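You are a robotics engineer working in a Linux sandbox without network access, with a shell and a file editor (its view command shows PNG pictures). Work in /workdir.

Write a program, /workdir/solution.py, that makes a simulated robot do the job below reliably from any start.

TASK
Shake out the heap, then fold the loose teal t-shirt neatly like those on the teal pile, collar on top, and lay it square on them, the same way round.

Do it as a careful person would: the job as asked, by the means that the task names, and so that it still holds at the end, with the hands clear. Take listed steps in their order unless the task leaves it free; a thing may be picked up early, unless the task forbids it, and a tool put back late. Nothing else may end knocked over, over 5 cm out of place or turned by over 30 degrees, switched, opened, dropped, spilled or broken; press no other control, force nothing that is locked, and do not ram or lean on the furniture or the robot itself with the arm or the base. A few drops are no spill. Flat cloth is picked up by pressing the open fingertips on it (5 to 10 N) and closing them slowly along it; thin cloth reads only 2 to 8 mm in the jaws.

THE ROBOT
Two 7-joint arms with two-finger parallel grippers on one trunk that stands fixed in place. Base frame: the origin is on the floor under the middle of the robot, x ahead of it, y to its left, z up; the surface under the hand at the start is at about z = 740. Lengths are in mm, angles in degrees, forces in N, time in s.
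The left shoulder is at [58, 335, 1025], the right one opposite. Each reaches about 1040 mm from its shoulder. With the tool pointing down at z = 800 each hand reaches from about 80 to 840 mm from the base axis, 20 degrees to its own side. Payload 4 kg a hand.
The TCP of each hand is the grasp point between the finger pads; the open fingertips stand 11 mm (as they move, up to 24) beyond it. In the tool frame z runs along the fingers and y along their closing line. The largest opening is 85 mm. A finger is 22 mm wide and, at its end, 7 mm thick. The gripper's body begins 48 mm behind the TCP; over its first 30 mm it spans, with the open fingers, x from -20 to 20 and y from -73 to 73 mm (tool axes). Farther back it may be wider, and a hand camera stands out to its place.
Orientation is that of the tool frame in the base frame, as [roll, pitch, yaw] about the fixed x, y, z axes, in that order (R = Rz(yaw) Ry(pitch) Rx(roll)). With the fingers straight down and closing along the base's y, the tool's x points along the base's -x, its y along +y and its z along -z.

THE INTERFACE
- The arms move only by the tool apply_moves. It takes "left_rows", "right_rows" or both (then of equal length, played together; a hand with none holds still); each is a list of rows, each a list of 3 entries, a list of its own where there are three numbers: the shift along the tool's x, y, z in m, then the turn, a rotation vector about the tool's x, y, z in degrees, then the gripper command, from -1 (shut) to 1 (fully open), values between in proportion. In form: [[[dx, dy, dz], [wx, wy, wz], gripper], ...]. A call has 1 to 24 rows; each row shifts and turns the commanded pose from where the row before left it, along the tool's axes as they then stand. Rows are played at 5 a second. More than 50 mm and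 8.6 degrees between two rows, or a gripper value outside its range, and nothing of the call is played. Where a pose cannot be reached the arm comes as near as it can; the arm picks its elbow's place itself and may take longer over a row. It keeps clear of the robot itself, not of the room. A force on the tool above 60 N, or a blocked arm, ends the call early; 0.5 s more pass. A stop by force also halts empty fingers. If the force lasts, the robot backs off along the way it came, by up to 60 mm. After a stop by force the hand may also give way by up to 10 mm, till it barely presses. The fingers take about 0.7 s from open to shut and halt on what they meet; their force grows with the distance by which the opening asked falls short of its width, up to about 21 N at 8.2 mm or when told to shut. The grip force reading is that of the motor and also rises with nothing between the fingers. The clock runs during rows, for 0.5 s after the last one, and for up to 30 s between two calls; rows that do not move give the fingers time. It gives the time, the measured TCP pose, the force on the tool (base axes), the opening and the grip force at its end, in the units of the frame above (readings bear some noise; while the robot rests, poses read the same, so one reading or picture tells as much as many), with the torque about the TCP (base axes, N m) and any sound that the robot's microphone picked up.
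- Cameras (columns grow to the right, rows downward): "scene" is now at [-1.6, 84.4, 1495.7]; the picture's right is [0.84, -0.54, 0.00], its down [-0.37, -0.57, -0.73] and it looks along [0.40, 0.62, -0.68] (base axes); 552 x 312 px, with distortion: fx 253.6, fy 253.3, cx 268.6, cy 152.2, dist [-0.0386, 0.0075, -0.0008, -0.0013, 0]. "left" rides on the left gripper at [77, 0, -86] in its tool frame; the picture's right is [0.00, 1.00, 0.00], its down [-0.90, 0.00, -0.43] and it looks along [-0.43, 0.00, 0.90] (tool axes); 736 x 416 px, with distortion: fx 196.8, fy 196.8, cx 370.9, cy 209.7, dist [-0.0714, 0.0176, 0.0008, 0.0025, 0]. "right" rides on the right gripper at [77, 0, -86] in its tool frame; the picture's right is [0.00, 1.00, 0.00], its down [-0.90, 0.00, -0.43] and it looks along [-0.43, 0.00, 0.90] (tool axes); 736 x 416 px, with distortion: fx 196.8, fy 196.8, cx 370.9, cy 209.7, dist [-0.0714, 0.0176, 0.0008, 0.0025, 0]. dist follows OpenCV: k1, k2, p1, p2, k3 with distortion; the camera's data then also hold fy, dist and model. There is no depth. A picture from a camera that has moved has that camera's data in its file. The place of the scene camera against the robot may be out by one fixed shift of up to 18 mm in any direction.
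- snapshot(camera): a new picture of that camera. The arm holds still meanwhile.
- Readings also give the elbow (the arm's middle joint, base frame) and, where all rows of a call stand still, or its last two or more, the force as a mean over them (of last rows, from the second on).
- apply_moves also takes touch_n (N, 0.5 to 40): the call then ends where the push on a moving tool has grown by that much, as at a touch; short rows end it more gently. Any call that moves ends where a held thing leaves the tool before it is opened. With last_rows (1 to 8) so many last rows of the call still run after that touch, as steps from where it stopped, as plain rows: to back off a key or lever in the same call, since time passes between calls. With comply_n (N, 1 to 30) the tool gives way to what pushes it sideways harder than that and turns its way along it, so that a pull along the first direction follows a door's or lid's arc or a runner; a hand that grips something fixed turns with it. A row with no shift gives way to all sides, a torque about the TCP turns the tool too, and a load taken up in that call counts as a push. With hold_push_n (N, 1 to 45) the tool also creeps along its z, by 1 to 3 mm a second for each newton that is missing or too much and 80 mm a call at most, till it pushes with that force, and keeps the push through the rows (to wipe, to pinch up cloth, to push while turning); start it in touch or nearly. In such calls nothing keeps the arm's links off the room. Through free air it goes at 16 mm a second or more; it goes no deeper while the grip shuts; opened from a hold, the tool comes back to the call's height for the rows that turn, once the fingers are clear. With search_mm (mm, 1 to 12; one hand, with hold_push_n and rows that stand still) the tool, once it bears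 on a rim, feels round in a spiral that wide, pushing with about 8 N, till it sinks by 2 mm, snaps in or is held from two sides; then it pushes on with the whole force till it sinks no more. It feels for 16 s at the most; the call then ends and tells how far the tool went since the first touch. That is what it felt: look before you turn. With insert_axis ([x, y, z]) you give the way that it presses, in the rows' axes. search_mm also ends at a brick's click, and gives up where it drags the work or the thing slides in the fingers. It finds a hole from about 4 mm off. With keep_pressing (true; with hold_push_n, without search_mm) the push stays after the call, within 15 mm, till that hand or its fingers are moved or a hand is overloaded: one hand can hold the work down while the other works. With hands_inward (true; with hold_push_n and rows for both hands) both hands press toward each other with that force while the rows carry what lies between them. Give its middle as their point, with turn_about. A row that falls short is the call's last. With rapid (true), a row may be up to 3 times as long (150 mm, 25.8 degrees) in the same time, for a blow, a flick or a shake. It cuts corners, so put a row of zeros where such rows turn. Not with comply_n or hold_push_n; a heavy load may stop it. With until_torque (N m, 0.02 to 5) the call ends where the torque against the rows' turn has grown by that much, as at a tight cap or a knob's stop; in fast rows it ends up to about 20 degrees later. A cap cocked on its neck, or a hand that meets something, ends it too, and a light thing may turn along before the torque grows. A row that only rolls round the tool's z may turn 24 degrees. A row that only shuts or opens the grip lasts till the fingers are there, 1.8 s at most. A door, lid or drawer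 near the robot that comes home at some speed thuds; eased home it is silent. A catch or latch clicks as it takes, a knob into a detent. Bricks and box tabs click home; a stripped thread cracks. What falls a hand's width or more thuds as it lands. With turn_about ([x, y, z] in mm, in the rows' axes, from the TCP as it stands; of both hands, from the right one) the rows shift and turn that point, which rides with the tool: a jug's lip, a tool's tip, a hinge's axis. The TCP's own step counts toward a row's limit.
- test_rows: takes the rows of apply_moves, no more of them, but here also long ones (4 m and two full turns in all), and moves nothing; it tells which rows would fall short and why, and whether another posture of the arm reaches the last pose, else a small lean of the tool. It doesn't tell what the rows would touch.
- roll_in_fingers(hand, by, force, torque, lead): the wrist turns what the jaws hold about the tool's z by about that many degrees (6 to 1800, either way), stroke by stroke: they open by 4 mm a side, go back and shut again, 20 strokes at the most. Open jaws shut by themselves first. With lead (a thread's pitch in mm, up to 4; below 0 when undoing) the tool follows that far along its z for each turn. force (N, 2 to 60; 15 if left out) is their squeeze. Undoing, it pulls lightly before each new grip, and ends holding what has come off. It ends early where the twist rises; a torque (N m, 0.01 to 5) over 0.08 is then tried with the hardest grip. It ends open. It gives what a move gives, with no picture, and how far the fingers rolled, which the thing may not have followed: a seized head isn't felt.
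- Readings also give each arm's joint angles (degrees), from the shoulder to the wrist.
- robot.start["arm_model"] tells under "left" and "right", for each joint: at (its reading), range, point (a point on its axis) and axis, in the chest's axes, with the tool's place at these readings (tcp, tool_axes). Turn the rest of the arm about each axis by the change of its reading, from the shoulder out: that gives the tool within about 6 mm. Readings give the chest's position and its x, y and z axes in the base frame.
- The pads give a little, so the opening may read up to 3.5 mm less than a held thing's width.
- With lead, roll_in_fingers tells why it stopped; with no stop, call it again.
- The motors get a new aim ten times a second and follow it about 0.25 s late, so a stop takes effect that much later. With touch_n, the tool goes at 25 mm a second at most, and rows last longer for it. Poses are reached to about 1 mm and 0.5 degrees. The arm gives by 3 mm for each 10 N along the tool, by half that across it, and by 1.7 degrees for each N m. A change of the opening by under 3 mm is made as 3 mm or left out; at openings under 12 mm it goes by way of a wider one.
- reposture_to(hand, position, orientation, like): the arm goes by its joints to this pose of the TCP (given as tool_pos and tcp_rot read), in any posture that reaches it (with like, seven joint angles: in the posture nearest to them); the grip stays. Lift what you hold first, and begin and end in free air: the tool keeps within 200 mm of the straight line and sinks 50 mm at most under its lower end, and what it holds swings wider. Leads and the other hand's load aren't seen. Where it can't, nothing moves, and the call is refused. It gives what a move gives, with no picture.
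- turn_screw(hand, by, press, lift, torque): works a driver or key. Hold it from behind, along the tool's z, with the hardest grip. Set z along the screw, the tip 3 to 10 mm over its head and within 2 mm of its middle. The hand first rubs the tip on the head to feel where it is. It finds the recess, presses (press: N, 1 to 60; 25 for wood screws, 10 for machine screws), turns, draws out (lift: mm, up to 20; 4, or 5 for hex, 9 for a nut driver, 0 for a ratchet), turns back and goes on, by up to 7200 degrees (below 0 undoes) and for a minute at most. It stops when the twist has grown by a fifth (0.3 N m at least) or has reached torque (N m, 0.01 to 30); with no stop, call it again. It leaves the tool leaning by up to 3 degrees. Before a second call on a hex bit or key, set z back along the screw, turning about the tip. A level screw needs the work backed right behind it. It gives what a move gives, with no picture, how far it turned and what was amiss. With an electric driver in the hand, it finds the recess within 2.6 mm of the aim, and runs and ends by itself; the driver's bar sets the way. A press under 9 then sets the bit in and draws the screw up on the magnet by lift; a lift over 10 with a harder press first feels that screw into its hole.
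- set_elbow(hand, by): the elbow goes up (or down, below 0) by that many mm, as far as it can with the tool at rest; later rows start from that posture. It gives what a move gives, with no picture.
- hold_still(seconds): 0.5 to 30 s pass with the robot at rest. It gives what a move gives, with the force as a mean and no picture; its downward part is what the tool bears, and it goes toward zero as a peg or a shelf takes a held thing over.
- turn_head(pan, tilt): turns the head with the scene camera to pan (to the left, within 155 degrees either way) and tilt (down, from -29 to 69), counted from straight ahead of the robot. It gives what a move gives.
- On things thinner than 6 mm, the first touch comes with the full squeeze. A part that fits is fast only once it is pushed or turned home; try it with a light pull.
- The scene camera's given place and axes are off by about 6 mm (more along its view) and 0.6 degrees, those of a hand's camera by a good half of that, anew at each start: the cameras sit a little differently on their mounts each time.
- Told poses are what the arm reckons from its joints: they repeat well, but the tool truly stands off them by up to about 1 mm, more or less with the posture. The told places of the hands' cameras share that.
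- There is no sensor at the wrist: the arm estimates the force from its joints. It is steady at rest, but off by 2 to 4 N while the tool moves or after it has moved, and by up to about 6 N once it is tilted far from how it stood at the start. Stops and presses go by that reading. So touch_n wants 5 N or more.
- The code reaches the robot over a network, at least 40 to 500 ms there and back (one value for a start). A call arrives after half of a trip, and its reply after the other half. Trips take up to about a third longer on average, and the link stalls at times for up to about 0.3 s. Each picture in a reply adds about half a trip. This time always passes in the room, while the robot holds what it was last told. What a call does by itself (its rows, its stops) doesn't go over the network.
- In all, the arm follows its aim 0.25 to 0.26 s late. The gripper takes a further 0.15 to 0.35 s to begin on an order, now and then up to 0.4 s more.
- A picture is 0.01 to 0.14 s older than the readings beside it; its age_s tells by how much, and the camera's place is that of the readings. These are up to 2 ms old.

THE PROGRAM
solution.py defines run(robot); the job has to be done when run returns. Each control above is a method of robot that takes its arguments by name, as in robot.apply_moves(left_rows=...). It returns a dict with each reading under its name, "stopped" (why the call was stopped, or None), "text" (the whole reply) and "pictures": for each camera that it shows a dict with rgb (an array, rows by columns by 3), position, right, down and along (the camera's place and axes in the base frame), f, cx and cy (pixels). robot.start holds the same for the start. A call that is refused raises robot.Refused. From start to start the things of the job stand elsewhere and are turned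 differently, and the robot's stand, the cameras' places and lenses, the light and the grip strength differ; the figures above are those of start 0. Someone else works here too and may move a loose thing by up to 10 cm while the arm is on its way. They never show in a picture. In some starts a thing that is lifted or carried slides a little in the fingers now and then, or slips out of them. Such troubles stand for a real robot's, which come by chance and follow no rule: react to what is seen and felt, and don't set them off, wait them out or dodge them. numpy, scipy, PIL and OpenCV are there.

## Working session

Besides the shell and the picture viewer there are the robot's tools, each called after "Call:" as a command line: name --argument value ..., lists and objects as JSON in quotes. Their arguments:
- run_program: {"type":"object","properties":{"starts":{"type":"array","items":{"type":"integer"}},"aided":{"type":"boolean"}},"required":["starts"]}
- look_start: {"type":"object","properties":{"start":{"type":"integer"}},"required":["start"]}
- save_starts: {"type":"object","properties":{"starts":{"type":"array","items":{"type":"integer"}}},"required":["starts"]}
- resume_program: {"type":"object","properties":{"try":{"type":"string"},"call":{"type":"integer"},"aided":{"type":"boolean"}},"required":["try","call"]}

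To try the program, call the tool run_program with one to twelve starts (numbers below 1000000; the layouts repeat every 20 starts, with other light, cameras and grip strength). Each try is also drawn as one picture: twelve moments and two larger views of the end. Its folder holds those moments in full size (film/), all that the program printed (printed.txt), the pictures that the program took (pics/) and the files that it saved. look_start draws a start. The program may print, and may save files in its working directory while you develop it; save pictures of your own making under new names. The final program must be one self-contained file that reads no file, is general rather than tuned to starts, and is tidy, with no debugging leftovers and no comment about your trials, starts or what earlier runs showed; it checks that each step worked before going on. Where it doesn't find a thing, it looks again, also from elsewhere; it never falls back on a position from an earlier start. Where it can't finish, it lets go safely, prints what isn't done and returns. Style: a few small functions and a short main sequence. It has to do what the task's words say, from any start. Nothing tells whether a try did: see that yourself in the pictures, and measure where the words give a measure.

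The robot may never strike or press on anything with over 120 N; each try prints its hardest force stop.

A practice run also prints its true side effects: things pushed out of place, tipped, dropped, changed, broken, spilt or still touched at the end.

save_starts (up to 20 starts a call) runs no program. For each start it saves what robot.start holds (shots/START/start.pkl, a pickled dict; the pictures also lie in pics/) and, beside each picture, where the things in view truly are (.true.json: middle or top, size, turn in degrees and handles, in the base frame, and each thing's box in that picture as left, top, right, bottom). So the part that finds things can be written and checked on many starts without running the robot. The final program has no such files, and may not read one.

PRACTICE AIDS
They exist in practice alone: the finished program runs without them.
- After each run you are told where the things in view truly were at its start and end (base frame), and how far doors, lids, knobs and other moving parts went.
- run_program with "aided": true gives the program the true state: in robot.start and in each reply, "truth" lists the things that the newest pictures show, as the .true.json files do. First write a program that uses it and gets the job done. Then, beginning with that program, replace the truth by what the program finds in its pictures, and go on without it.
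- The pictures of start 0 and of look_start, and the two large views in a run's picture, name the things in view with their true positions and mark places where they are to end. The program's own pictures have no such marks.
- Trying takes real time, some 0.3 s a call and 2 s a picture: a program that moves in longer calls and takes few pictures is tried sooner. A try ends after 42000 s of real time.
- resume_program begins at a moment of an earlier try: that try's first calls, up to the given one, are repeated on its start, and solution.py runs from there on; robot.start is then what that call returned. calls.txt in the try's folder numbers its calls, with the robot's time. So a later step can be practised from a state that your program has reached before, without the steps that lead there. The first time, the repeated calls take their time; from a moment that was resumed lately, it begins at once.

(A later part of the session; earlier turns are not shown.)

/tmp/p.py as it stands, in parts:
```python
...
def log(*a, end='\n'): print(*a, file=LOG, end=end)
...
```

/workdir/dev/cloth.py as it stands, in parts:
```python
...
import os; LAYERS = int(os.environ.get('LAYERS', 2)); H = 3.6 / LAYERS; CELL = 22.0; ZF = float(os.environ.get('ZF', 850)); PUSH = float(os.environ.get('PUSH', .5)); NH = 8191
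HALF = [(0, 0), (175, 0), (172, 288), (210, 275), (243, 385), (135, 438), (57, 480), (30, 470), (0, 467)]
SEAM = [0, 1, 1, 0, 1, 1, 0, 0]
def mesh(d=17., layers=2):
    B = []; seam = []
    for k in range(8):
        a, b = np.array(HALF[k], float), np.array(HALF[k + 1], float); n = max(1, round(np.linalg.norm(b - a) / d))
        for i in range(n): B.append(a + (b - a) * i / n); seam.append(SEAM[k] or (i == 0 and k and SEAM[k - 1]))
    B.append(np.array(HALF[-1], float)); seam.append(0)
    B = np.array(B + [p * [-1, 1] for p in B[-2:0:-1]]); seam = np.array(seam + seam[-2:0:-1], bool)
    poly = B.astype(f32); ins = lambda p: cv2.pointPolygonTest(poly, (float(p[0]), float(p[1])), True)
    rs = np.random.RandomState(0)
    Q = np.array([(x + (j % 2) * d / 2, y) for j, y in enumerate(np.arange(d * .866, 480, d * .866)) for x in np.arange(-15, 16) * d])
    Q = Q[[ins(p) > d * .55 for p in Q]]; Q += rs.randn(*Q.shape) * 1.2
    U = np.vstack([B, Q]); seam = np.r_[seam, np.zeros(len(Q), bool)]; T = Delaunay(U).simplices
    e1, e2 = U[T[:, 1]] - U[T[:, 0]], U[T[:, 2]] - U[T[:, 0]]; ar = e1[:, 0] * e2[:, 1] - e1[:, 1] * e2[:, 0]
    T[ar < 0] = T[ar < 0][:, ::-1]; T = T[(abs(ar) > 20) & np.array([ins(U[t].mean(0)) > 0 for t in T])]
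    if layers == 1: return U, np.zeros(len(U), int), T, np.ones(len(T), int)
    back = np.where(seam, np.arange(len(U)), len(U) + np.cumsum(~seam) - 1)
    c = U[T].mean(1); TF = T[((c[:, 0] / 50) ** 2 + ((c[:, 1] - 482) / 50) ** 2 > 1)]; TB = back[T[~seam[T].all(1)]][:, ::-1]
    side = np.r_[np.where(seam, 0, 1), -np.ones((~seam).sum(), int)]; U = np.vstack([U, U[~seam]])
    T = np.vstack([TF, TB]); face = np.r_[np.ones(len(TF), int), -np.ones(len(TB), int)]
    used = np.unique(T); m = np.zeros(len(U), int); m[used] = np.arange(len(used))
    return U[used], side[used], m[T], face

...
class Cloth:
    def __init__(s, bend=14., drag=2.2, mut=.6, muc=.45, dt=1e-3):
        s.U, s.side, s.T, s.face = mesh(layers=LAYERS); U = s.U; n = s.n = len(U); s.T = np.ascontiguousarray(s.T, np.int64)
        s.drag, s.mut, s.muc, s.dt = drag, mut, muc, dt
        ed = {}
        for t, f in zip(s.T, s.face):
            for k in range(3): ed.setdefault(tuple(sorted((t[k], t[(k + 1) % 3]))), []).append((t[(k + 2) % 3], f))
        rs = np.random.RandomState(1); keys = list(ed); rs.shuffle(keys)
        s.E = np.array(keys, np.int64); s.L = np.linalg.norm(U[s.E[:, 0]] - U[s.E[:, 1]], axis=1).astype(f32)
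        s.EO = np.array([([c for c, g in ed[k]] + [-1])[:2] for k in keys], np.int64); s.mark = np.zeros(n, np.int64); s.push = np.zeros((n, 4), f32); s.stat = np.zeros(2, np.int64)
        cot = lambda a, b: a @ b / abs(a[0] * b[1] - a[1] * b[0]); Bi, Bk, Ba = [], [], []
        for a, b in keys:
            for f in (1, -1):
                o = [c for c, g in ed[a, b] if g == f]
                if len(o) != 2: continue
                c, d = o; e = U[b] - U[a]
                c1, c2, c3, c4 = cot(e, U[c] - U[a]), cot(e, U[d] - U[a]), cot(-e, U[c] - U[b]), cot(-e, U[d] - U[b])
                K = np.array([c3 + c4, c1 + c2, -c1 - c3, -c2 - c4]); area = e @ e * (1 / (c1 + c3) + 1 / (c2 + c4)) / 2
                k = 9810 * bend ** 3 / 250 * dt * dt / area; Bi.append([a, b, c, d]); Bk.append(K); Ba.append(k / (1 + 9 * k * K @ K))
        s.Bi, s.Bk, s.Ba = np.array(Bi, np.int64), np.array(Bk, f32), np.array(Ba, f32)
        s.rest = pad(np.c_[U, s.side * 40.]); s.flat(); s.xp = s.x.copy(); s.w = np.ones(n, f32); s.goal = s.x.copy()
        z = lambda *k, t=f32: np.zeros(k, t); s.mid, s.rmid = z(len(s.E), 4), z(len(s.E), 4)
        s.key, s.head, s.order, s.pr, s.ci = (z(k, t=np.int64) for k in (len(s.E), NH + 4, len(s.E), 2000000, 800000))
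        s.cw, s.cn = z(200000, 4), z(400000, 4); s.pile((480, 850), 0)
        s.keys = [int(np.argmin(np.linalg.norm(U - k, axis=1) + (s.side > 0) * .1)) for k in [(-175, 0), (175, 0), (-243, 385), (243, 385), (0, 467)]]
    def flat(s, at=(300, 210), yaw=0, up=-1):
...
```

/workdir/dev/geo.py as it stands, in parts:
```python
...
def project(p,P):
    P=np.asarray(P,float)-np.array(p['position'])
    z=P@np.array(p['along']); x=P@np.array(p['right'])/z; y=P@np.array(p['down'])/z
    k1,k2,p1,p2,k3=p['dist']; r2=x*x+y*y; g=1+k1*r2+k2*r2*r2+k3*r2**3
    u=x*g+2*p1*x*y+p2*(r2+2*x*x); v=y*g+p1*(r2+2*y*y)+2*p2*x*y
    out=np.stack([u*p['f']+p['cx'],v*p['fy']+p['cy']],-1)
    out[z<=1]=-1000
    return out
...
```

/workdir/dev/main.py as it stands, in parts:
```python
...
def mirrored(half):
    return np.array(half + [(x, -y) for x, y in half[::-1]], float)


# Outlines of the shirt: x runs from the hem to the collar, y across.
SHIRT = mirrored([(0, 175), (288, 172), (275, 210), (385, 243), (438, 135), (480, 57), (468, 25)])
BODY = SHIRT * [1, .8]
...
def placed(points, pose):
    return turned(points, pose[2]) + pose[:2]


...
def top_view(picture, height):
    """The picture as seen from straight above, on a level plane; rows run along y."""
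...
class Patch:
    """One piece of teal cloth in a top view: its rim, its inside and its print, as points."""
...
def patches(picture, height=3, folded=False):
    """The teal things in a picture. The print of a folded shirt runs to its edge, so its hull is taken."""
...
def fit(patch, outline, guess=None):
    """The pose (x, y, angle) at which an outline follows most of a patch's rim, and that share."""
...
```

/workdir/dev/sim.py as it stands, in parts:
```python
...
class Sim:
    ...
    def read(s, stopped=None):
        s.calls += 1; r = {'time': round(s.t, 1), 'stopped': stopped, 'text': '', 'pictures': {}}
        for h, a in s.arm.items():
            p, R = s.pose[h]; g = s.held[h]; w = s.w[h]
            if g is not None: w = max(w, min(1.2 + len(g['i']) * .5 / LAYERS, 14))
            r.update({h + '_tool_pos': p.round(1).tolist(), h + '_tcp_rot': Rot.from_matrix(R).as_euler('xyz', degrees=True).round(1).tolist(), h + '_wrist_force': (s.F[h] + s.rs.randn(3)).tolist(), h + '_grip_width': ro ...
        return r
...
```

View /tmp/a.jpg

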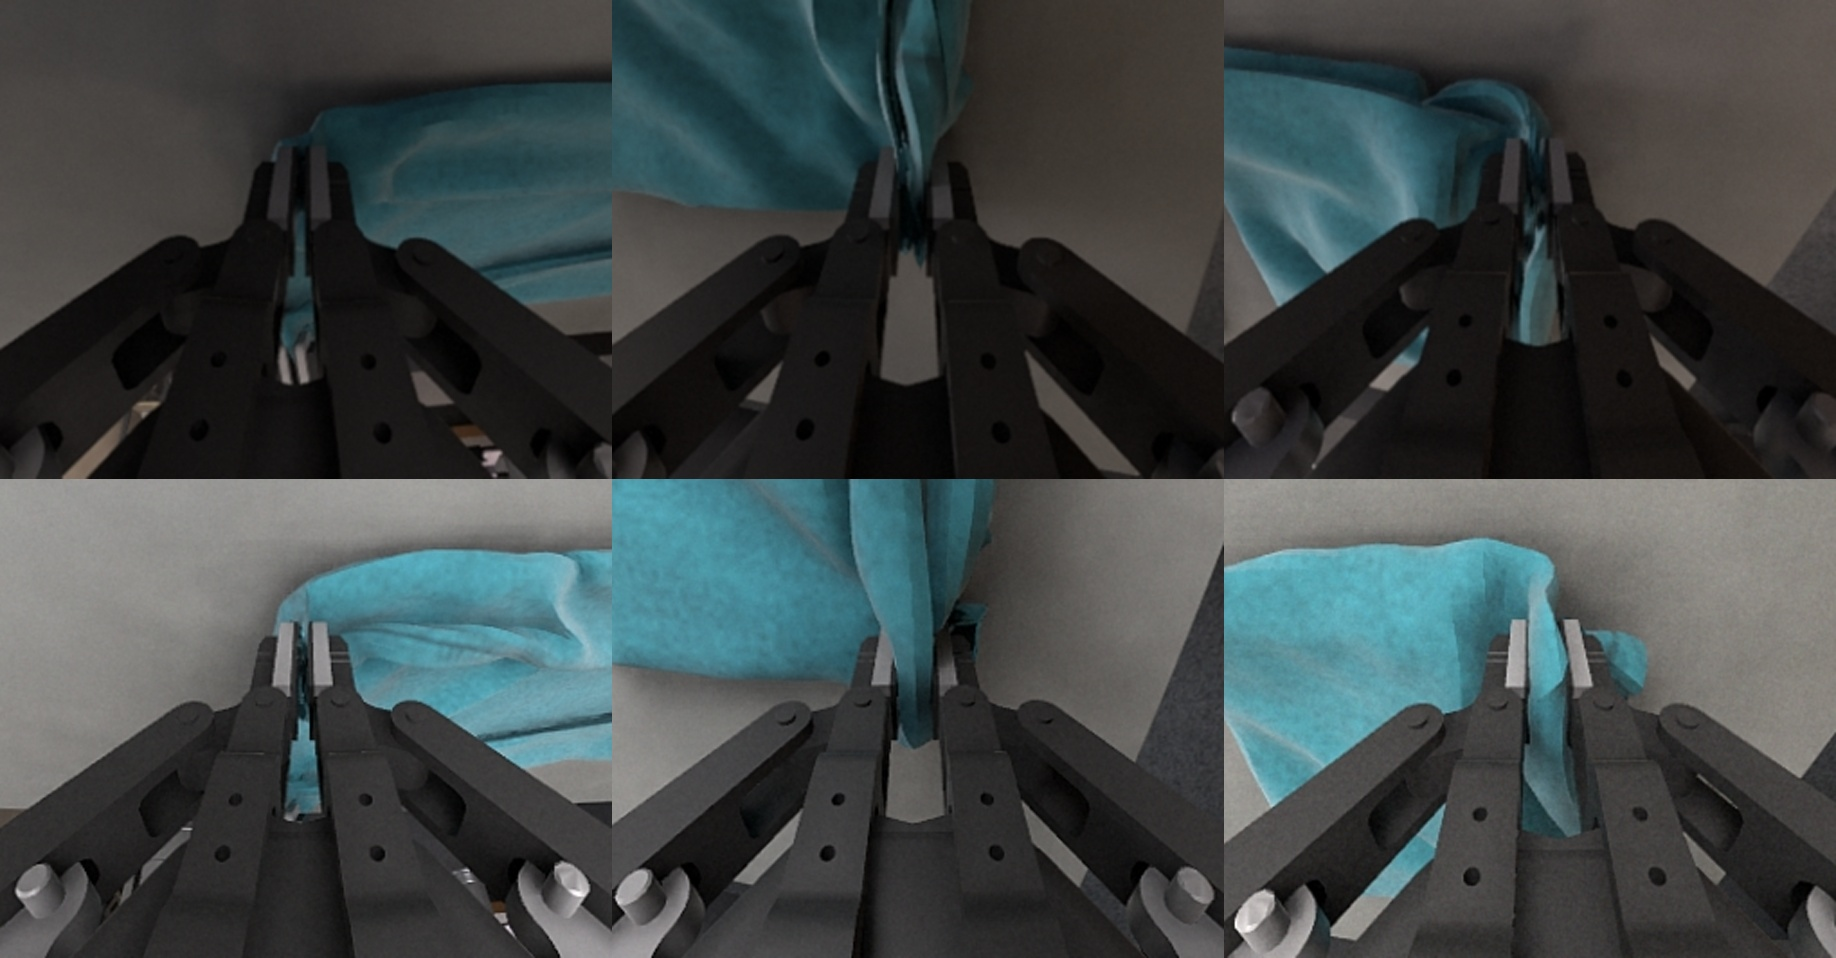

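```bash
cd /workdir/dev; cat sim.py kin.py
```

```text
"""Local stand-in robot with my own cloth. usage: sim.py prog.py START [out]"""
import sys, os, pickle, json, time, importlib.util
os.environ.setdefault('ZF', '5000'); os.environ.setdefault('OMP_NUM_THREADS', '1'); os.environ.setdefault('OPENBLAS_NUM_THREADS', '1')
sys.path.insert(0, '/workdir/dev')
import numpy as np, cv2
from kin import Arm, Rot
from cloth import Cloth, raster, pad, f32, LAYERS
import geo
cv2.setNumThreads(1)
HANDS = ('left', 'right')
def tip(w): return 24 - 57.15 * (1 - np.sqrt(1 - ((w / 2 - 5) / 57.15) ** 2))
TEX = np.zeros((500, 500, 3), np.uint8); TEX[:] = (45, 120, 130); PLAIN = TEX.copy()
cv2.rectangle(TEX, (185, 232), (315, 258), (225, 222, 210), -1); cv2.fillPoly(TEX, [np.array([(235, 264), (265, 264), (250, 318)])], (225, 222, 210))
for r in (6, 20, 33, 46):
    for a in (0, 180): cv2.ellipse(TEX, (250, 325), (r, r), a, -40, 40, (215, 175, 60), 5)
FING = np.zeros((416, 736), np.uint8)
for pts in ([(291, 239), (304, 243), (303, 272), (284, 305), (320, 416), (125, 416), (195, 298), (255, 283)], [(437, 240), (449, 240), (485, 283), (545, 298), (618, 416), (420, 416), (455, 305), (437, 270)], [(300, 345), (440, 345), (440, 416), (300, 416)]): cv2.fillPoly(FING, [np.array(pts)], 1)
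def segdist(a, b, c, d):
    t = np.linspace(0, 1, 9)[:, None]; return np.linalg.norm((a + (b - a) * t)[:, None] - (c + (d - c) * t)[None], axis=2).min()
class Refused(Exception): pass
def view(c, p, pile=None, noise=None):
    Hh, W = p["size"]; zb = np.full(Hh * W, 1e9, f32); oa = np.zeros((Hh * W, 4), f32); ob = oa.copy()
    def draw(x, T, uv, face):
        n = np.cross(x[T[:, 1]] - x[T[:, 0]], x[T[:, 2]] - x[T[:, 0]]); N = np.zeros_like(x)
        for k in range(3): np.add.at(N, T[:, k], n * face[:, None])
        N /= np.linalg.norm(N, axis=1)[:, None] + 1e-9; z = (x - p['position']) @ p['along']
        q = geo.project(p, x); z[np.linalg.norm(x - p['position'], axis=1) > 3.5 * z] = 0
        front = np.einsum('ij,ij->i', n, p['position'] - x[T[:, 0]]) > 0
        for printed in (0, 1):
            t = np.ascontiguousarray(T[(front & (face > 0)) == printed]); raster(pad(np.c_[q, z]), pad(np.c_[uv, np.full(len(x), printed)]), pad(N), t, len(t), W, Hh, zb, oa, ob)
    g = np.stack(np.meshgrid(np.arange(0, W, 4.), np.arange(0, Hh, 4.)), -1); r = geo.rays(p, g.reshape(-1, 2)).reshape(*g.shape[:2], 3).astype(f32)
    mx, my = np.meshgrid(np.arange(W, dtype=f32) / 4, np.arange(Hh, dtype=f32) / 4); r = cv2.remap(r, mx, my, 1, borderMode=1)
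    t = (740 - p['position'][2]) / np.minimum(r[..., 2], -1e-3); X = p['position'] + r * t[..., None]
    tab = (X[..., 0] > 265) & (X[..., 0] < 1065) & (X[..., 1] > -110) & (X[..., 1] < 1290)
    im = np.where(tab[..., None], [122, 118, 112], [50, 48, 50]).astype(f32)
    draw(c.x[:, :3].astype(float), c.T, c.U, c.face)
    if pile is not None:
        (x0, y0), yaw = pile; a = np.array([np.cos(np.radians(yaw)), np.sin(np.radians(yaw))]); l = np.array([a[1], -a[0]])
        us, vs = np.r_[-107, np.linspace(-103, 103, 8), 107], np.r_[-122, np.linspace(-118, 118, 8), 122]; u, v = [k.ravel() for k in np.meshgrid(us, vs)]
        x = np.c_[[x0, y0] + u[:, None] * l + v[:, None] * a, np.where((abs(u) > 105) | (abs(v) > 120), 740, 779.)]; i = np.array([j * 10 + k for j in range(9) for k in range(9)])
        T = np.vstack([np.c_[i, i + 1, i + 11], np.c_[i, i + 11, i + 10]]); draw(x, T, np.c_[u, v + 352], np.ones(len(T), int))
    hit = (zb < 1e8); A = oa[hit]; iu, iv = np.clip(A[:, 0] + 250, 0, 499).astype(int), np.clip(A[:, 1], 0, 499).astype(int)
    col = np.where(A[:, 2:3] > .5, TEX[iv, iu], PLAIN[iv, iu]) * (.62 + .45 * np.abs(ob[hit, :3] @ [.45, .3, .84]))[:, None]
    im.reshape(-1, 3)[hit] = col
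    d = np.minimum(zb.reshape(Hh, W), t); im *= np.clip(1 + (cv2.GaussianBlur(np.minimum(d, 2000).astype(f32), (0, 0), 2.5) - np.minimum(d, 2000)) * .05, .6, 1)[..., None]
    if noise is not None: im = cv2.GaussianBlur(im, (0, 0), .7) + noise.randn(Hh, W, 3) * 2.5
    return np.clip(im, 0, 255).astype(np.uint8)
def cam(pos, at, size=(300, 400), f=330, up=(0, 0, 1)):
    a = np.subtract(at, pos) * 1.; a /= np.linalg.norm(a); r = np.cross(a, up); r /= np.linalg.norm(r)
    return dict(position=np.array(pos, float), along=a, right=r, down=np.cross(a, r), f=f, fy=f, cx=size[1] / 2, cy=size[0] / 2, dist=np.zeros(5), size=size)
class Sim:
    Refused = Refused
    def __init__(s, n, heap=True, **kw):
        s.rs = np.random.RandomState(n); s.start = pickle.load(open(f'/workdir/shots/{n % 20}/start.pkl', 'rb')); s.n = n
        th = json.load(open(f'/workdir/shots/{n % 20}/pics/000_scene.true.json'))['things'] + json.load(open(f'/workdir/shots/{n % 20}/pics/000_left.true.json'))['things']
        top = max([t for t in th if t['name'].startswith('folded')] or [dict(centre=[470, 800, 771], yaw=-90 + 5 * (n % 7 - 3))], key=lambda t: t['centre'][2]); s.pile = np.array(top['centre'][:2], float), top['yaw'] + 90
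        s.c = c = Cloth(**kw); c.pile(*s.pile); s.t = 0; s.calls = 0; s.awake = 0; s.film = []; s.warned = {}; s.quiet = 0; s.filmdt = float(os.environ.get('FILM', 0)); s.lastfilm = 0
        s.arm = {h: Arm(h, s.start[h + '_joint angles']) for h in HANDS}; s.w = {h: 85. for h in HANDS}; s.held = {h: None for h in HANDS}; s.F = {h: np.zeros(3) for h in HANDS}
        s.pose = {h: s.arm[h].fk(s.arm[h].q)[:2] for h in HANDS}; s.head = s.start['head pan, tilt']; s.pics = s.start['pictures']
        s.err = {k: (s.rs.randn(3) * m, Rot.from_rotvec(s.rs.randn(3) * a, degrees=True)) for k, m, a in (('left', 2, .2), ('right', 2, .2), ('scene', 8, .35))}
        if os.environ.get('FLAT'): k = 1 - 2 * (n % 2); c.flat((520, 183 - 240 * k), 90 * k + s.rs.randn() * 2, -1)
        elif heap: s.heap([t for t in th if t['name'] == 'teal t-shirt'][0]['centre'])
        s.start['pictures'] = {k: s.picture(k) for k in s.pics}
    def heap(s, at):
        c = s.c; f = f'/tmp/heap{LAYERS}_{s.n}.npy'
        if os.path.exists(f): c.x[:] = np.load(f); return
        rs = np.random.RandomState(s.n); c.flat((300, 200), 0, rs.choice([-1, 1])); i = np.where(np.linalg.norm(c.U - c.U[rs.randint(c.n)], axis=1) < 18)[0]; c.w[i] = 0
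        for to, n in [((*at[:2], 1350), 80)] + [((at[0] + rs.randn() * 35, at[1] + rs.randn() * 35, z), 22) for z in (1250, 1150, 1050, 950, 870, 810)]:
            a = c.x[i].copy(); d = np.r_[to, 0] - a.mean(0)
            for k in range(n): c.goal[i] = a + d * (k + 1) / n; c.step()
        c.w[:] = 1
        for k in range(40): c.step()
        c.x[:, :2] += np.array(at[:2]) - c.x[:, :2].mean(0); c.v[:] = 0; np.save(f, c.x)
    def warn(s, kind, *a):
        if s.t - s.warned.get(kind, -9) > 6: print('  !!', kind, 't %.0f call %d' % (s.t, s.calls), *a)
        s.warned[kind] = s.t
    def grip(s, h, w):
        c = s.c; p, R = s.pose[h]; g = s.held[h]
        if g is None and w < s.w[h] and w < 62:
            w0 = s.w[h]; q = (c.x[:, :3] - p) @ R; i = np.where((abs(q[:, 0]) < 13) & (abs(q[:, 1]) < w0 / 2 + 5) & (q[:, 2] < tip(w0) + 4) & (q[:, 2] > -45) & (c.w > 0))[0]
            if len(i): s.held[h] = g = dict(i=i, q=q[i], w0=w0, ridge=abs(R[2, 2]) > .8, shut=False); c.w[i] = 0
        if g is not None:
            g['shut'] |= w < 3
            if w > s.w[h] and w > 12: c.w[g['i']] = 1; s.held[h] = None; s.quiet = 0
            else:
                q = g['q'].copy(); k = min(w / g['w0'], 1); y = q[:, 1].copy(); depth = np.maximum(tip(g['w0']) - q[:, 2], 0)
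                if g['ridge']:
                    q[:, 1] = y * k + np.clip(y / 6, -1, 1) * (1 - k) * (1.2 + np.minimum(depth, 25) * .6); q[:, 2] += tip(w) - tip(g['w0']) - np.maximum(g['w0'] / 2 - abs(y), 0) * np.sqrt(1 - k * k) * .9
                else: m = y.mean(); q[:, 1] = m * k + (y - m) * (.6 + .4 * k)
                x = p + q @ R.T; x[:, 2] = np.maximum(x[:, 2], 741); c.goal[g['i'], :3] = x
        s.w[h] = w
    def run(s, T, to={}, ws={}):
        n = max(1, round(T / .02)); a = dict(s.pose); w0 = dict(s.w); c = s.c; rv = {h: Rot.from_matrix(to[h][1] @ a[h][1].T).as_rotvec() for h in to}
        for k in range(n):
            f = (k + 1) / n
            for h in to: s.pose[h] = a[h][0] + (to[h][0] - a[h][0]) * f, Rot.from_rotvec(rv[h] * f).as_matrix() @ a[h][1]
            if 'left' in to: s.shove()
            for h in HANDS: s.grip(h, w0[h] + (ws.get(h, w0[h]) - w0[h]) * f)
            if any(s.held.values()): s.quiet = 0
            if s.quiet < 35:
                c.step(); s.awake += .02; s.quiet += 1 if np.percentile(np.abs(c.v).max(1), 99) < 25 else .3
                if s.filmdt and s.t > s.lastfilm + s.filmdt and s.t > float(os.environ.get('T0', 0)) and any(s.held.values()): s.lastfilm = s.t; s.shot(True)
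            s.t += .02
    def shove(s):
        p, R = s.pose['left']; w = s.w['left']; xy, yaw = s.pile; M = Rot.from_euler('z', yaw, degrees=True).as_matrix()[:2, :2]
        tips = np.array([p + R @ [0, y, tip(w)] for y in (-w / 2 - 3.5, w / 2 + 3.5)]); q = (tips[:, :2] - xy) @ M; last = getattr(s, 'last', None); s.last = tips[:, :2].mean(0)
        if tips[:, 2].max() > 775 or (abs(q[:, 0]) > 130).any() or (abs(q[:, 1]) > 118.5).all(): return
        sg = np.sign(q[:, 1].mean()); d = np.maximum(118.5 - abs(q[:, 1]), 0) * -sg
        if abs(d).max() > 15: return s.warn('pile hit', p.round())
        da = (d[1] - d[0]) / (q[1, 0] - q[0, 0]); m = tips[:, :2].mean(0); t = M @ [(s.last - last) @ M[:, 0], d.mean()]; A = Rot.from_euler('z', da).as_matrix()[:2, :2]
        c = s.c; on = (abs((c.x[:, :2] - xy) @ M) < 150).all(1); c.x[on, :2] = (c.x[on, :2] - m) @ A.T + m + t
        s.pile = A @ (xy - m) + m + t, yaw + np.degrees(da); c.pile(*s.pile)
    def shot(s, side=False):
        p = cam((1200, 0, 1150), (520, 220, 840), (230, 330), f=330) if side else cam((620, 380, 2200), (620, 380, 740), (230, 400), 460, (1, 0, 0))
        im = view(s.c, p, s.pile); cv2.putText(im, '%.0f' % s.t, (3, 14), 0, .5, (255, 255, 0))
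        if side:
            for q, R in s.pose.values():
                a, b = geo.project(p, np.array([q + R[:, 2] * 20, q - R[:, 2] * 120])).astype(int); cv2.line(im, tuple(map(int, a)), tuple(map(int, b)), (255, 255, 255), 2)
        s.film.append(im)
    def low(s, h, p, R, w): return min((p + R @ [x, y, z])[2] for x in (-11, 11) for y, z in ((w / 2 + 7, tip(w)), (-w / 2 - 7, tip(w)), (65, -50), (-65, -50)))
    def check(s):
        L = {}
        for h, a in s.arm.items():
            p, R, P, _ = a.fk(a.q); L[h] = [(P[1], P[3], 48), (P[3], P[5], 48), (P[5], p - R[:, 2] * 75, 46), (p - R[:, 2] * 60, p + R[:, 2] * 15, 25), (p + R @ [30, 0, -90], p + R @ [77, 0, -86], 25)]
            for u, v, r in L[h][1:]:
                for x in (u, v):
                    if x[0] > 740 - r and x[1] < -235 + r: s.warn('shelf', h, x.round())
                    if np.hypot(x[0] + 20, x[1]) < (150 if x[2] < 1200 else 90) + r and x[2] < 1600: s.warn('trunk', h, x.round())
                    if r > 25 and x[2] < 745 + r and x[0] > 265 - r: s.warn('table', h, x.round())
            if abs(a.q[5]) < 12 or a.q[1] < 3: s.warn('singular' + h, a.q.round())
        d, i, j = min((segdist(a, b, c, e) - r - q, i, j) for i, (a, b, r) in enumerate(L['left']) for j, (c, e, q) in enumerate(L['right']))
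        if d < 15: s.warn('arms', round(d), i, j, s.pose['left'][0].round(), s.pose['right'][0].round())
    def read(s, stopped=None):
        s.calls += 1; r = {'time': round(s.t, 1), 'stopped': stopped, 'text': '', 'pictures': {}}
        for h, a in s.arm.items():
            p, R = s.pose[h]; g = s.held[h]; w = s.w[h]
            if g is not None: w = max(w, min(1.2 + len(g['i']) * .5 / LAYERS, 14))
            r.update({h + '_tool_pos': p.round(1).tolist(), h + '_tcp_rot': Rot.from_matrix(R).as_euler('xyz', degrees=True).round(1).tolist(), h + '_wrist_force': (s.F[h] + s.rs.randn(3)).tolist(), h + '_grip_width': round(w, 1), h + '_joint angles': a.q.round(1).tolist()})
        return r
    def apply_moves(s, rapid=False, hold_push_n=None, touch_n=None, keep_pressing=False, **kw):
        rows = {h: kw.pop(h + '_rows') for h in HANDS if h + '_rows' in kw}; assert not kw, kw; n = len(next(iter(rows.values()))); k = 3 if rapid else 1
        if not 1 <= n <= 24 or any(len(v) != n for v in rows.values()) or (rapid and hold_push_n): raise Refused('rows')
        for v in rows.values():
            for d, w, g in v:
                json.dumps([d, w, g])
                if np.linalg.norm(d) > .05 * k or np.linalg.norm(w) > 8.6 * k or not -1 <= g <= 1: raise Refused('row %s %s %s' % (d, w, g))
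        aim = {h: s.pose[h] for h in rows}; stopped = None; s.run(.1)
        for j in range(n):
            to = {}; ws = {}; T = .2
            for h in rows:
                d, w, g = rows[h][j]; p, R = aim[h]; p = p + R @ d * 1000; R = R @ Rot.from_rotvec(w, degrees=True).as_matrix(); a = s.arm[h]; q = a.q.copy(); ws[h] = (g + 1) * 42.5
                e = 740.5 - s.low(h, p, R, ws[h]); s.F[h][2] = 0
                if hold_push_n:
                    if j == 0: T = max(T, abs(e) / 16 + .5); p = p + R[:, 2] * e / R[2, 2]; e = 0
                    s.F[h][2] = hold_push_n
                aim[h] = p, R
                if e > 0:
                    p = p + [0, 0, e]; s.F[h][2] = e * 3.3
                    if touch_n and e * 3.3 > touch_n: stopped = 'touch'; s.F[h][2] = touch_n
                    elif e > 9: s.warn('press', h, round(e))
                to[h] = a.ik(p, R); T = max(T, np.abs(a.q - q).max() / 65, abs(ws[h] - s.w[h]) / 120, np.linalg.norm(d) * 40 if touch_n else 0)
                if np.linalg.norm(to[h][0] - p) > 6: s.warn('short' + h, p.round(), np.linalg.norm(to[h][0] - p).round(), a.q.round())
            s.run(T, to, ws); s.check()
            if stopped: break
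        s.run(.6); return s.read(stopped)
    def turn_head(s, pan, tilt): s.head = pan, tilt; s.run(1.5); return s.read()
    def hold_still(s, seconds): s.run(seconds + .2); return s.read()
    def picture(s, k):
        p = dict(s.pics[k]); p["size"] = p['rgb'].shape[:2]
        if k == 'scene':
            f = lambda a, b: Rot.from_euler('ZY', [a, b], degrees=True).as_matrix(); M = f(*s.head) @ f(*s.start['head pan, tilt']).T; o = o0 = np.array([-30, 40, 1470.])
        else:
            M = s.pose[k][1] @ Rot.from_euler('xyz', s.start[k + '_tcp_rot'], degrees=True).as_matrix().T; o0 = np.array(s.start[k + '_tool_pos']); o = s.pose[k][0]
        p['position'] = o + M @ (p['position'] - o0); t = dict(p); t['position'] = p['position'] + s.err[k][0]
        for a in ('right', 'down', 'along'): p[a] = M @ p[a]; t[a] = s.err[k][1].apply(p[a])
        p['rgb'] = view(s.c, t, s.pile, s.rs)
        if k != 'scene': p['rgb'][FING > 0] = 150
        return p
    def snapshot(s, camera):
        s.run(.3); s.calls += 1
        if camera != 'scene' and not s.filmdt: s.shot()
        return {'pictures': {camera: s.picture(camera)}, 'stopped': None, 'text': '', 'truth': s.truth()}
    def truth(s):
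        x = s.c.x[:, :3].astype(float); return [dict(name='teal t-shirt', own_corners=x[s.c.keys[:4]].round().tolist(), neck=x[s.c.keys[4]].round().tolist(), centre=x.mean(0).round().tolist(), lies_open=0)]
    def save(s, path, cols=6):
        F = s.film + [s.film[0] * 0] * (-len(s.film) % cols); cv2.imwrite(path, np.vstack([np.hstack(F[i:i + cols]) for i in range(0, len(F), cols)])[..., ::-1])
def load(path):
    sp = importlib.util.spec_from_file_location('prog', path); m = importlib.util.module_from_spec(sp); sp.loader.exec_module(m); return m
if __name__ == '__main__':
    path = os.path.abspath(sys.argv[1])
    for n in map(int, sys.argv[2:]):
        os.makedirs(f'/tmp/sim/start{n}', exist_ok=True); os.chdir(f'/tmp/sim/start{n}'); t = time.time(); s = Sim(n)
        try: load(path).run(s)
        finally:
            s.shot(bool(s.filmdt)); s.save(f'/tmp/sim/{n}.jpg'); print('== start', n, 'sim %.0f awake %.0f real %.0f' % (s.t, s.awake, time.time() - t), flush=True)
import numpy as np, pickle
from scipy.spatial.transform import Rotation as Rot
M=pickle.load(open('/workdir/shots/0/start.pkl','rb'))['arm_model']
CH=np.array([0,0,1024.8])
def rodr(a,t):
    K=np.array([[0,-a[2],a[1]],[a[2],0,-a[0]],[-a[1],a[0],0]]); return np.eye(3)+np.sin(t)*K+(1-np.cos(t))*K@K
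class Arm:
    def __init__(s,h,q=None):
        m=M[h]; s.h=h; s.at=np.array(m['at']); s.rng=np.array(m['range']); s.pt=np.array(m['point'])+CH
        s.ax=np.array(m['axis']); s.ax/=np.linalg.norm(s.ax,axis=1)[:,None]
        s.tcp=np.array(m['tcp'])+CH; s.R0=Rot.from_matrix(np.array(m['tool_axes']).T).as_matrix()
        s.q=np.array(q if q is not None else s.at,float)
    def fk(s,q):
        R=np.eye(3); t=np.zeros(3); P=[];A=[]
        for i in range(7):
            P.append(R@s.pt[i]+t); A.append(R@s.ax[i])
            Ri=rodr(s.ax[i],np.radians(q[i]-s.at[i])); t=R@(s.pt[i]-Ri@s.pt[i])+t; R=R@Ri
        return R@s.tcp+t,R@s.R0,np.array(P),np.array(A)
    def ik(s,p,R,it=30):
        q=s.q.copy()
        for k in range(it):
            x,Q,P,A=s.fk(q)
            e=np.r_[(p-x)/300,Rot.from_matrix(R@Q.T).as_rotvec()]
            if np.abs(e).max()<1e-3 and k>1: break
            J=np.vstack([np.cross(A,x-P).T/300,A.T])
            mid=s.rng.mean(1); half=(s.rng[:,1]-s.rng[:,0])/2; u=(q-mid)/half
            g=-0.03*u**9
            Je=np.cross(A[:3],P[3]-P[:3])[:,2]/400; g[:3]+=0.01*Je
            w=np.ones(7)
            for _ in range(3):
                Jw=J*w; Ji=Jw.T@np.linalg.inv(Jw@Jw.T+2e-3*np.eye(6))
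                dq=Ji@e+((np.eye(7)-Ji@Jw)@(g*w) if k<2 else 0)
                bad=((q>=s.rng[:,1]-1e-6)&(dq>0))|((q<=s.rng[:,0]+1e-6)&(dq<0))
                if not bad.any(): break
                w[bad]=0
            dq*=min(1,0.3/np.abs(dq).max()) if np.abs(dq).max()>0 else 0
            q=np.clip(q+np.degrees(dq),s.rng[:,0],s.rng[:,1])
        s.q=q; x,Q,P,A=s.fk(q); s.P=P
        return x,Q
    def go(s,p,R,n=20):
        x,Q,_,_=s.fk(s.q); Q=Rot.from_matrix(Q); worst=0
        for f in np.arange(1,n+1)/n:
            t=x+(np.array(p)-x)*f; T=(Q*Rot.from_rotvec((Q.inv()*R).as_rotvec()*f)).as_matrix()
            y,Y=s.ik(t,T); worst=max(worst,np.linalg.norm(y-t))
        return round(worst,1), np.round(s.q).tolist(), np.round(s.P[3]).tolist(), np.round(s.P[5]).tolist()
DOWN = Rot.from_euler('xyz', [180, 0, 180], degrees=True)
def tool(yaw=0, lean=0, toward=0):
    a = np.radians(toward)
    return Rot.from_rotvec(np.radians(lean) * np.array([np.sin(a), -np.cos(a), 0])) * Rot.from_euler('z', yaw, degrees=True) * DOWN
```

```bash
cd /workdir/runs; python - <<'E'
import re,glob,numpy as np
R=[]
for f in sorted(glob.glob('010_start*/log.txt')):
    for l in open(f):
        m=re.search(r"snap truth (\[.*?\]) neck (\S+ \S+ \S+) open (\S+)",l)
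        if m and float(m[3])>.9:
            c=np.array([list(map(float,x.split())) for x in eval(m[1])]); n=np.array(list(map(float,m[2].split())))
            h=(c[0]+c[1])/2; d=lambda a,b:int(np.linalg.norm(a-b))
            R.append((f[9:11],m[3],d(c[0],c[1]),d(c[2],c[3]),d(c[0],c[2]),d(c[1],c[3]),d(c[0],c[3]),d(c[1],c[2]),d(h,n),[int(x-740) for x in c[:,2]]))
R.sort(key=lambda r:-float(r[1]))
for r in R[:30]: print(r)
E
```

```text
('10', '0.97', 288, 513, 553, 526, 392, 367, 459, [12, 16, 14, 7])
('3/', '0.96', 298, 511, 551, 524, 371, 369, 460, [2, 16, 23, 3])
('9/', '0.96', 307, 497, 556, 509, 361, 363, 457, [3, 16, 18, 1])
('2/', '0.95', 316, 526, 553, 567, 390, 378, 435, [16, 12, 4, 14])
('10', '0.94', 293, 469, 517, 540, 383, 369, 464, [15, 8, 1, 18])
('2/', '0.94', 322, 524, 567, 562, 385, 389, 463, [8, 12, 7, 17])
('9/', '0.94', 312, 509, 541, 551, 391, 357, 460, [2, 26, 8, 7])
('2/', '0.93', 292, 524, 538, 555, 389, 373, 461, [2, 12, 9, 19])
('7/', '0.93', 278, 539, 540, 515, 380, 339, 430, [2, 3, 10, 9])
('7/', '0.93', 295, 517, 533, 543, 390, 351, 450, [11, 2, 2, 15])
('8/', '0.93', 331, 476, 534, 540, 378, 344, 457, [13, 9, 1, 14])
('10', '0.92', 255, 513, 478, 546, 365, 365, 439, [2, 4, 10, 8])
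('3/', '0.92', 283, 466, 506, 538, 382, 369, 443, [2, 26, 13, 1])
('4/', '0.92', 274, 512, 515, 564, 400, 377, 456, [12, 12, 6, 8])
('7/', '0.92', 281, 520, 562, 500, 388, 356, 443, [15, 2, 2, 8])
('7/', '0.92', 277, 522, 563, 488, 380, 355, 437, [16, 1, 4, 12])
('7/', '0.92', 293, 510, 565, 515, 372, 382, 453, [2, 2, 6, 13])
('10', '0.91', 265, 531, 474, 561, 355, 369, 431, [2, 11, 11, 7])
```

```bash
cd /workdir/dev; cat > tv.py <<'E'
import sys,glob,re,json,cv2,numpy as np,importlib.util
sp=importlib.util.spec_from_file_location('m','/workdir/dev/main.py'); m=importlib.util.module_from_spec(sp); sp.loader.exec_module(m)
def load(f):
    p=json.load(open(f[:-4]+'.json')); p={k:(np.array(v) if isinstance(v,list) else v) for k,v in p.items()}; p['rgb']=cv2.imread(f)[...,::-1].copy(); return p
def lays(run,s):
    "pictures of the lay notes, in order, with truth"
    d=f'/workdir/runs/{run}_start{s}'; F=sorted(f for f in glob.glob(d+'/pics/*.png') if '/000_' not in f); k=-1; out=[]; n=0
    for l in open(d+'/log.txt'):
        if ' snap' in l: k+=1; t=l
        if l.startswith('##') and not l.startswith('## hold'): n+=1; out.append((n,l.split()[1],F[k],t))
    return out
def crop(p,pose,z=5,k=1.,box=(-60,540,-330,330)):
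    u,v=np.meshgrid(np.arange(box[2],box[3],k),np.arange(box[1],box[0],-k)); xy=m.placed(np.dstack([v,-u]),np.array(pose,float))
    import geo
    q=geo.project(p,np.c_[xy.reshape(-1,2),np.full(u.size,740.5+z)]).reshape(*u.shape,2).astype(np.float32)
    return cv2.remap(p['rgb'],q[...,0],q[...,1],cv2.INTER_CUBIC)
if __name__=='__main__':
    R=[]
    for a in sys.argv[2:]:
        s,n=map(int,a.split('.')); e=[x for x in lays(sys.argv[1],s) if x[0]==n][0]; p=load(e[2]); P=max(m.patches(p),key=lambda q:q.area); pose,_=m.fit(P,m.SHIRT)
        im=crop(p,pose); im=np.clip(im*(120/np.median(im)),0,255).astype(np.uint8)
        for g in range(0,501,100): im[540-g,::4]=255,255,0
        for g in range(-300,301,100): im[::4,330+g]=255,255,0
        cv2.polylines(im,[np.int32(np.c_[330-m.SHIRT[:,1],540-m.SHIRT[:,0]])],True,(255,60,60)); cv2.putText(im,a,(5,20),0,.6,(255,255,0)); R.append(im)
    R+=[R[0]*0]*(-len(R)%3); cv2.imwrite('/tmp/a.jpg',np.vstack([np.hstack(R[i:i+3]) for i in range(0,len(R),3)])[...,::-1])
E
python tv.py 010 10.10 3.14 9.12 2.12 10.9 2.11
```

```text
(no output)
```

View /tmp/a.jpg

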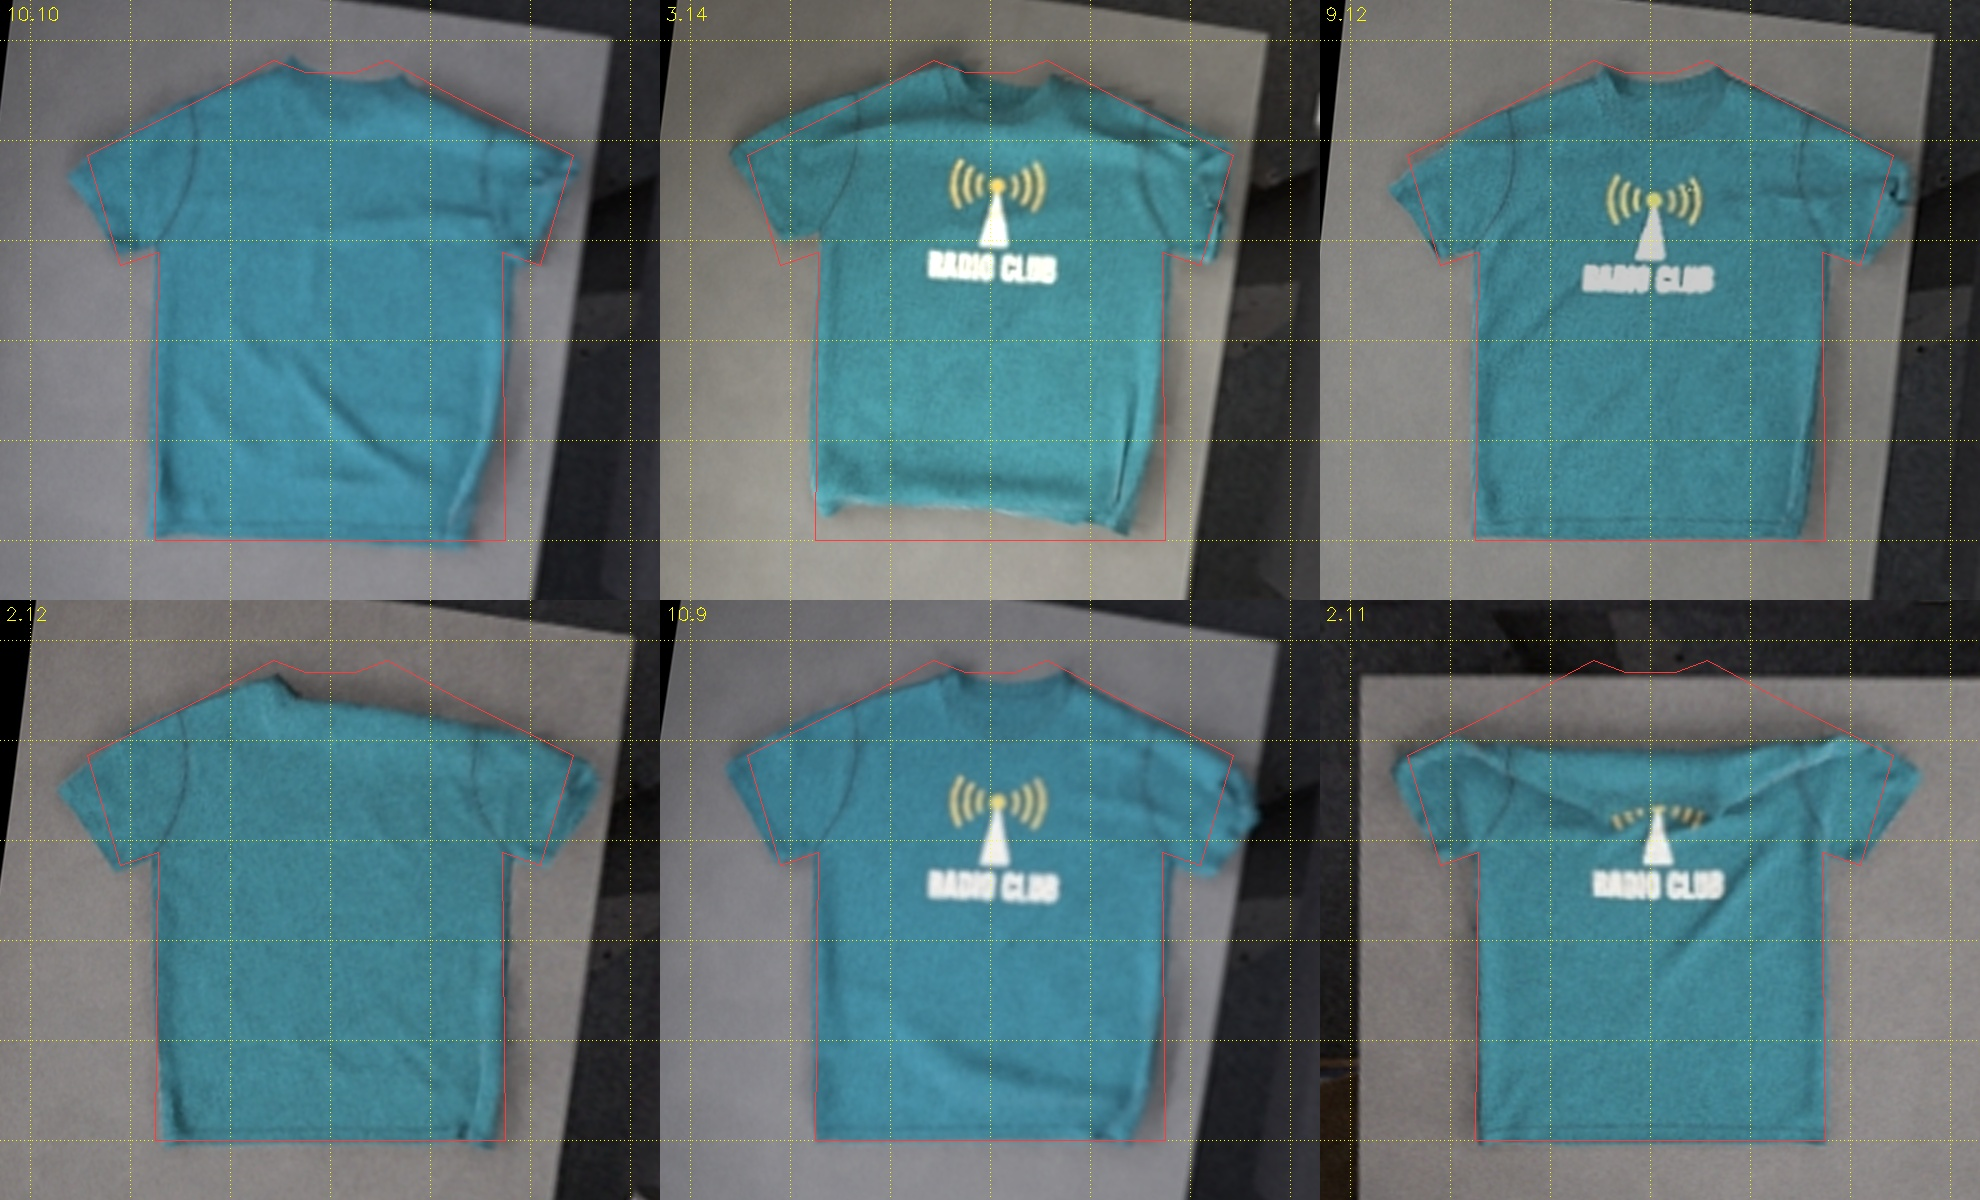

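```bash
cd /workdir/dev
python - <<'E'
import re
s=open('main.py').read()
s=s.replace("SHIRT = mirrored([(0, 175), (288, 172), (275, 210), (385, 243), (438, 135), (480, 57), (468, 25)])","SHIRT = mirrored([(0, 174), (288, 174), (280, 215), (358, 268), (432, 145), (472, 55), (460, 25)])")
open('main.py','w').write(s)
s=open('cloth.py').read()
s=s.replace("HALF = [(0, 0), (175, 0), (172, 288), (210, 275), (243, 385), (135, 438), (57, 480), (30, 470), (0, 467)]","HALF = [(0, 0), (174, 0), (174, 288), (215, 280), (268, 358), (145, 432), (55, 472), (28, 462), (0, 459)]").replace("[(-175, 0), (175, 0), (-243, 385), (243, 385), (0, 467)]","[(-174, 0), (174, 0), (-268, 358), (268, 358), (0, 459)]").replace("(c[:, 1] - 482) / 50","(c[:, 1] - 474) / 50")
open('cloth.py','w').write(s)
E
rm -f /tmp/heap*.npy
cat > db.py <<'E'
# all recorded lays -> /tmp/db.pkl (run, start, n, view, patch, truth corners, neck, open)
import sys,re,pickle,glob,numpy as np,tv
m=tv.m; D=[]
for run in sys.argv[1:]:
  for d in sorted(glob.glob(f'/workdir/runs/{run}_start*'),key=lambda d:int(d.split('start')[1])):
    s=int(d.split('start')[1])
    for n,kind,f,t in tv.lays(run,s):
        if kind!='lay': continue
        p=tv.load(f); q=re.search(r"snap truth (\[.*?\]) neck (\S+ \S+ \S+) open (\S+)",t)
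        c=np.array([list(map(float,x.split())) for x in eval(q[1])]); P=min(m.patches(p),key=lambda P:np.linalg.norm(P.centre-c[:,:2].mean(0)))
        D.append(dict(run=run,s=s,n=n,f=f,view=m.top_view(p,3),patch=P.__dict__,c=c,neck=np.array(list(map(float,q[2].split()))),open=float(q[3])))
pickle.dump(D,open('/tmp/db.pkl','wb')); print(len(D))
E
python db.py 010
cat > dv.py <<'E'
import sys,pickle,cv2,numpy as np,tv
m=tv.m; D=pickle.load(open('/tmp/db.pkl','rb'))
def P(d): p=m.Patch.__new__(m.Patch); p.__dict__=d['patch']; return p
def tile(d,pose=None,pts=(),text='',k=.52):
    px=lambda p:np.int32((np.asarray(p)-m.CORNER)/m.CELL); im=d['view']; im=np.clip(im*(125/np.median(im[im.min(2)>30])),0,255).astype(np.uint8)
    if pose is not None: cv2.polylines(im,[px(m.placed(m.SHIRT,pose))],True,(255,90,90))
    for i,c in enumerate(d['c']): cv2.circle(im,tuple(map(int,px(c[:2]))),4,(255,160,0) if i<2 else (255,0,255),-1)
    for i,c in enumerate(pts): cv2.circle(im,tuple(map(int,px(c))),10,(255,255,0) if i else (0,255,0),2)
    im=np.ascontiguousarray(im[10:290,10:280].transpose(1,0,2)[::-1,::-1]); im=cv2.resize(im,None,fx=k,fy=k,interpolation=3)
    cv2.putText(im,'%d.%d %s'%(d['s'],d['n'],text),(2,10),0,.36,(255,255,0)); return im
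def sheet(T,cols=13):
    T=T+[T[0]*0]*(-len(T)%cols); cv2.imwrite('/tmp/a.jpg',np.vstack([np.hstack(T[i:i+cols]) for i in range(0,len(T),cols)])[...,::-1],[1,90])
if __name__=='__main__':
    T=[]
    for s in range(12):
        R=[]
        for d in [d for d in D if d['s']==s]:
            p=P(d); pose,sc=m.fit(p,m.SHIRT); R.append(tile(d,pose if sc>.38 else None,text='%.2f %dk %.2f'%(sc,p.area/1000,d['open'])))
        T+=R+[R[0]*0]*(13-len(R))
    sheet(T)
E
python dv.py
```

```text
152
```

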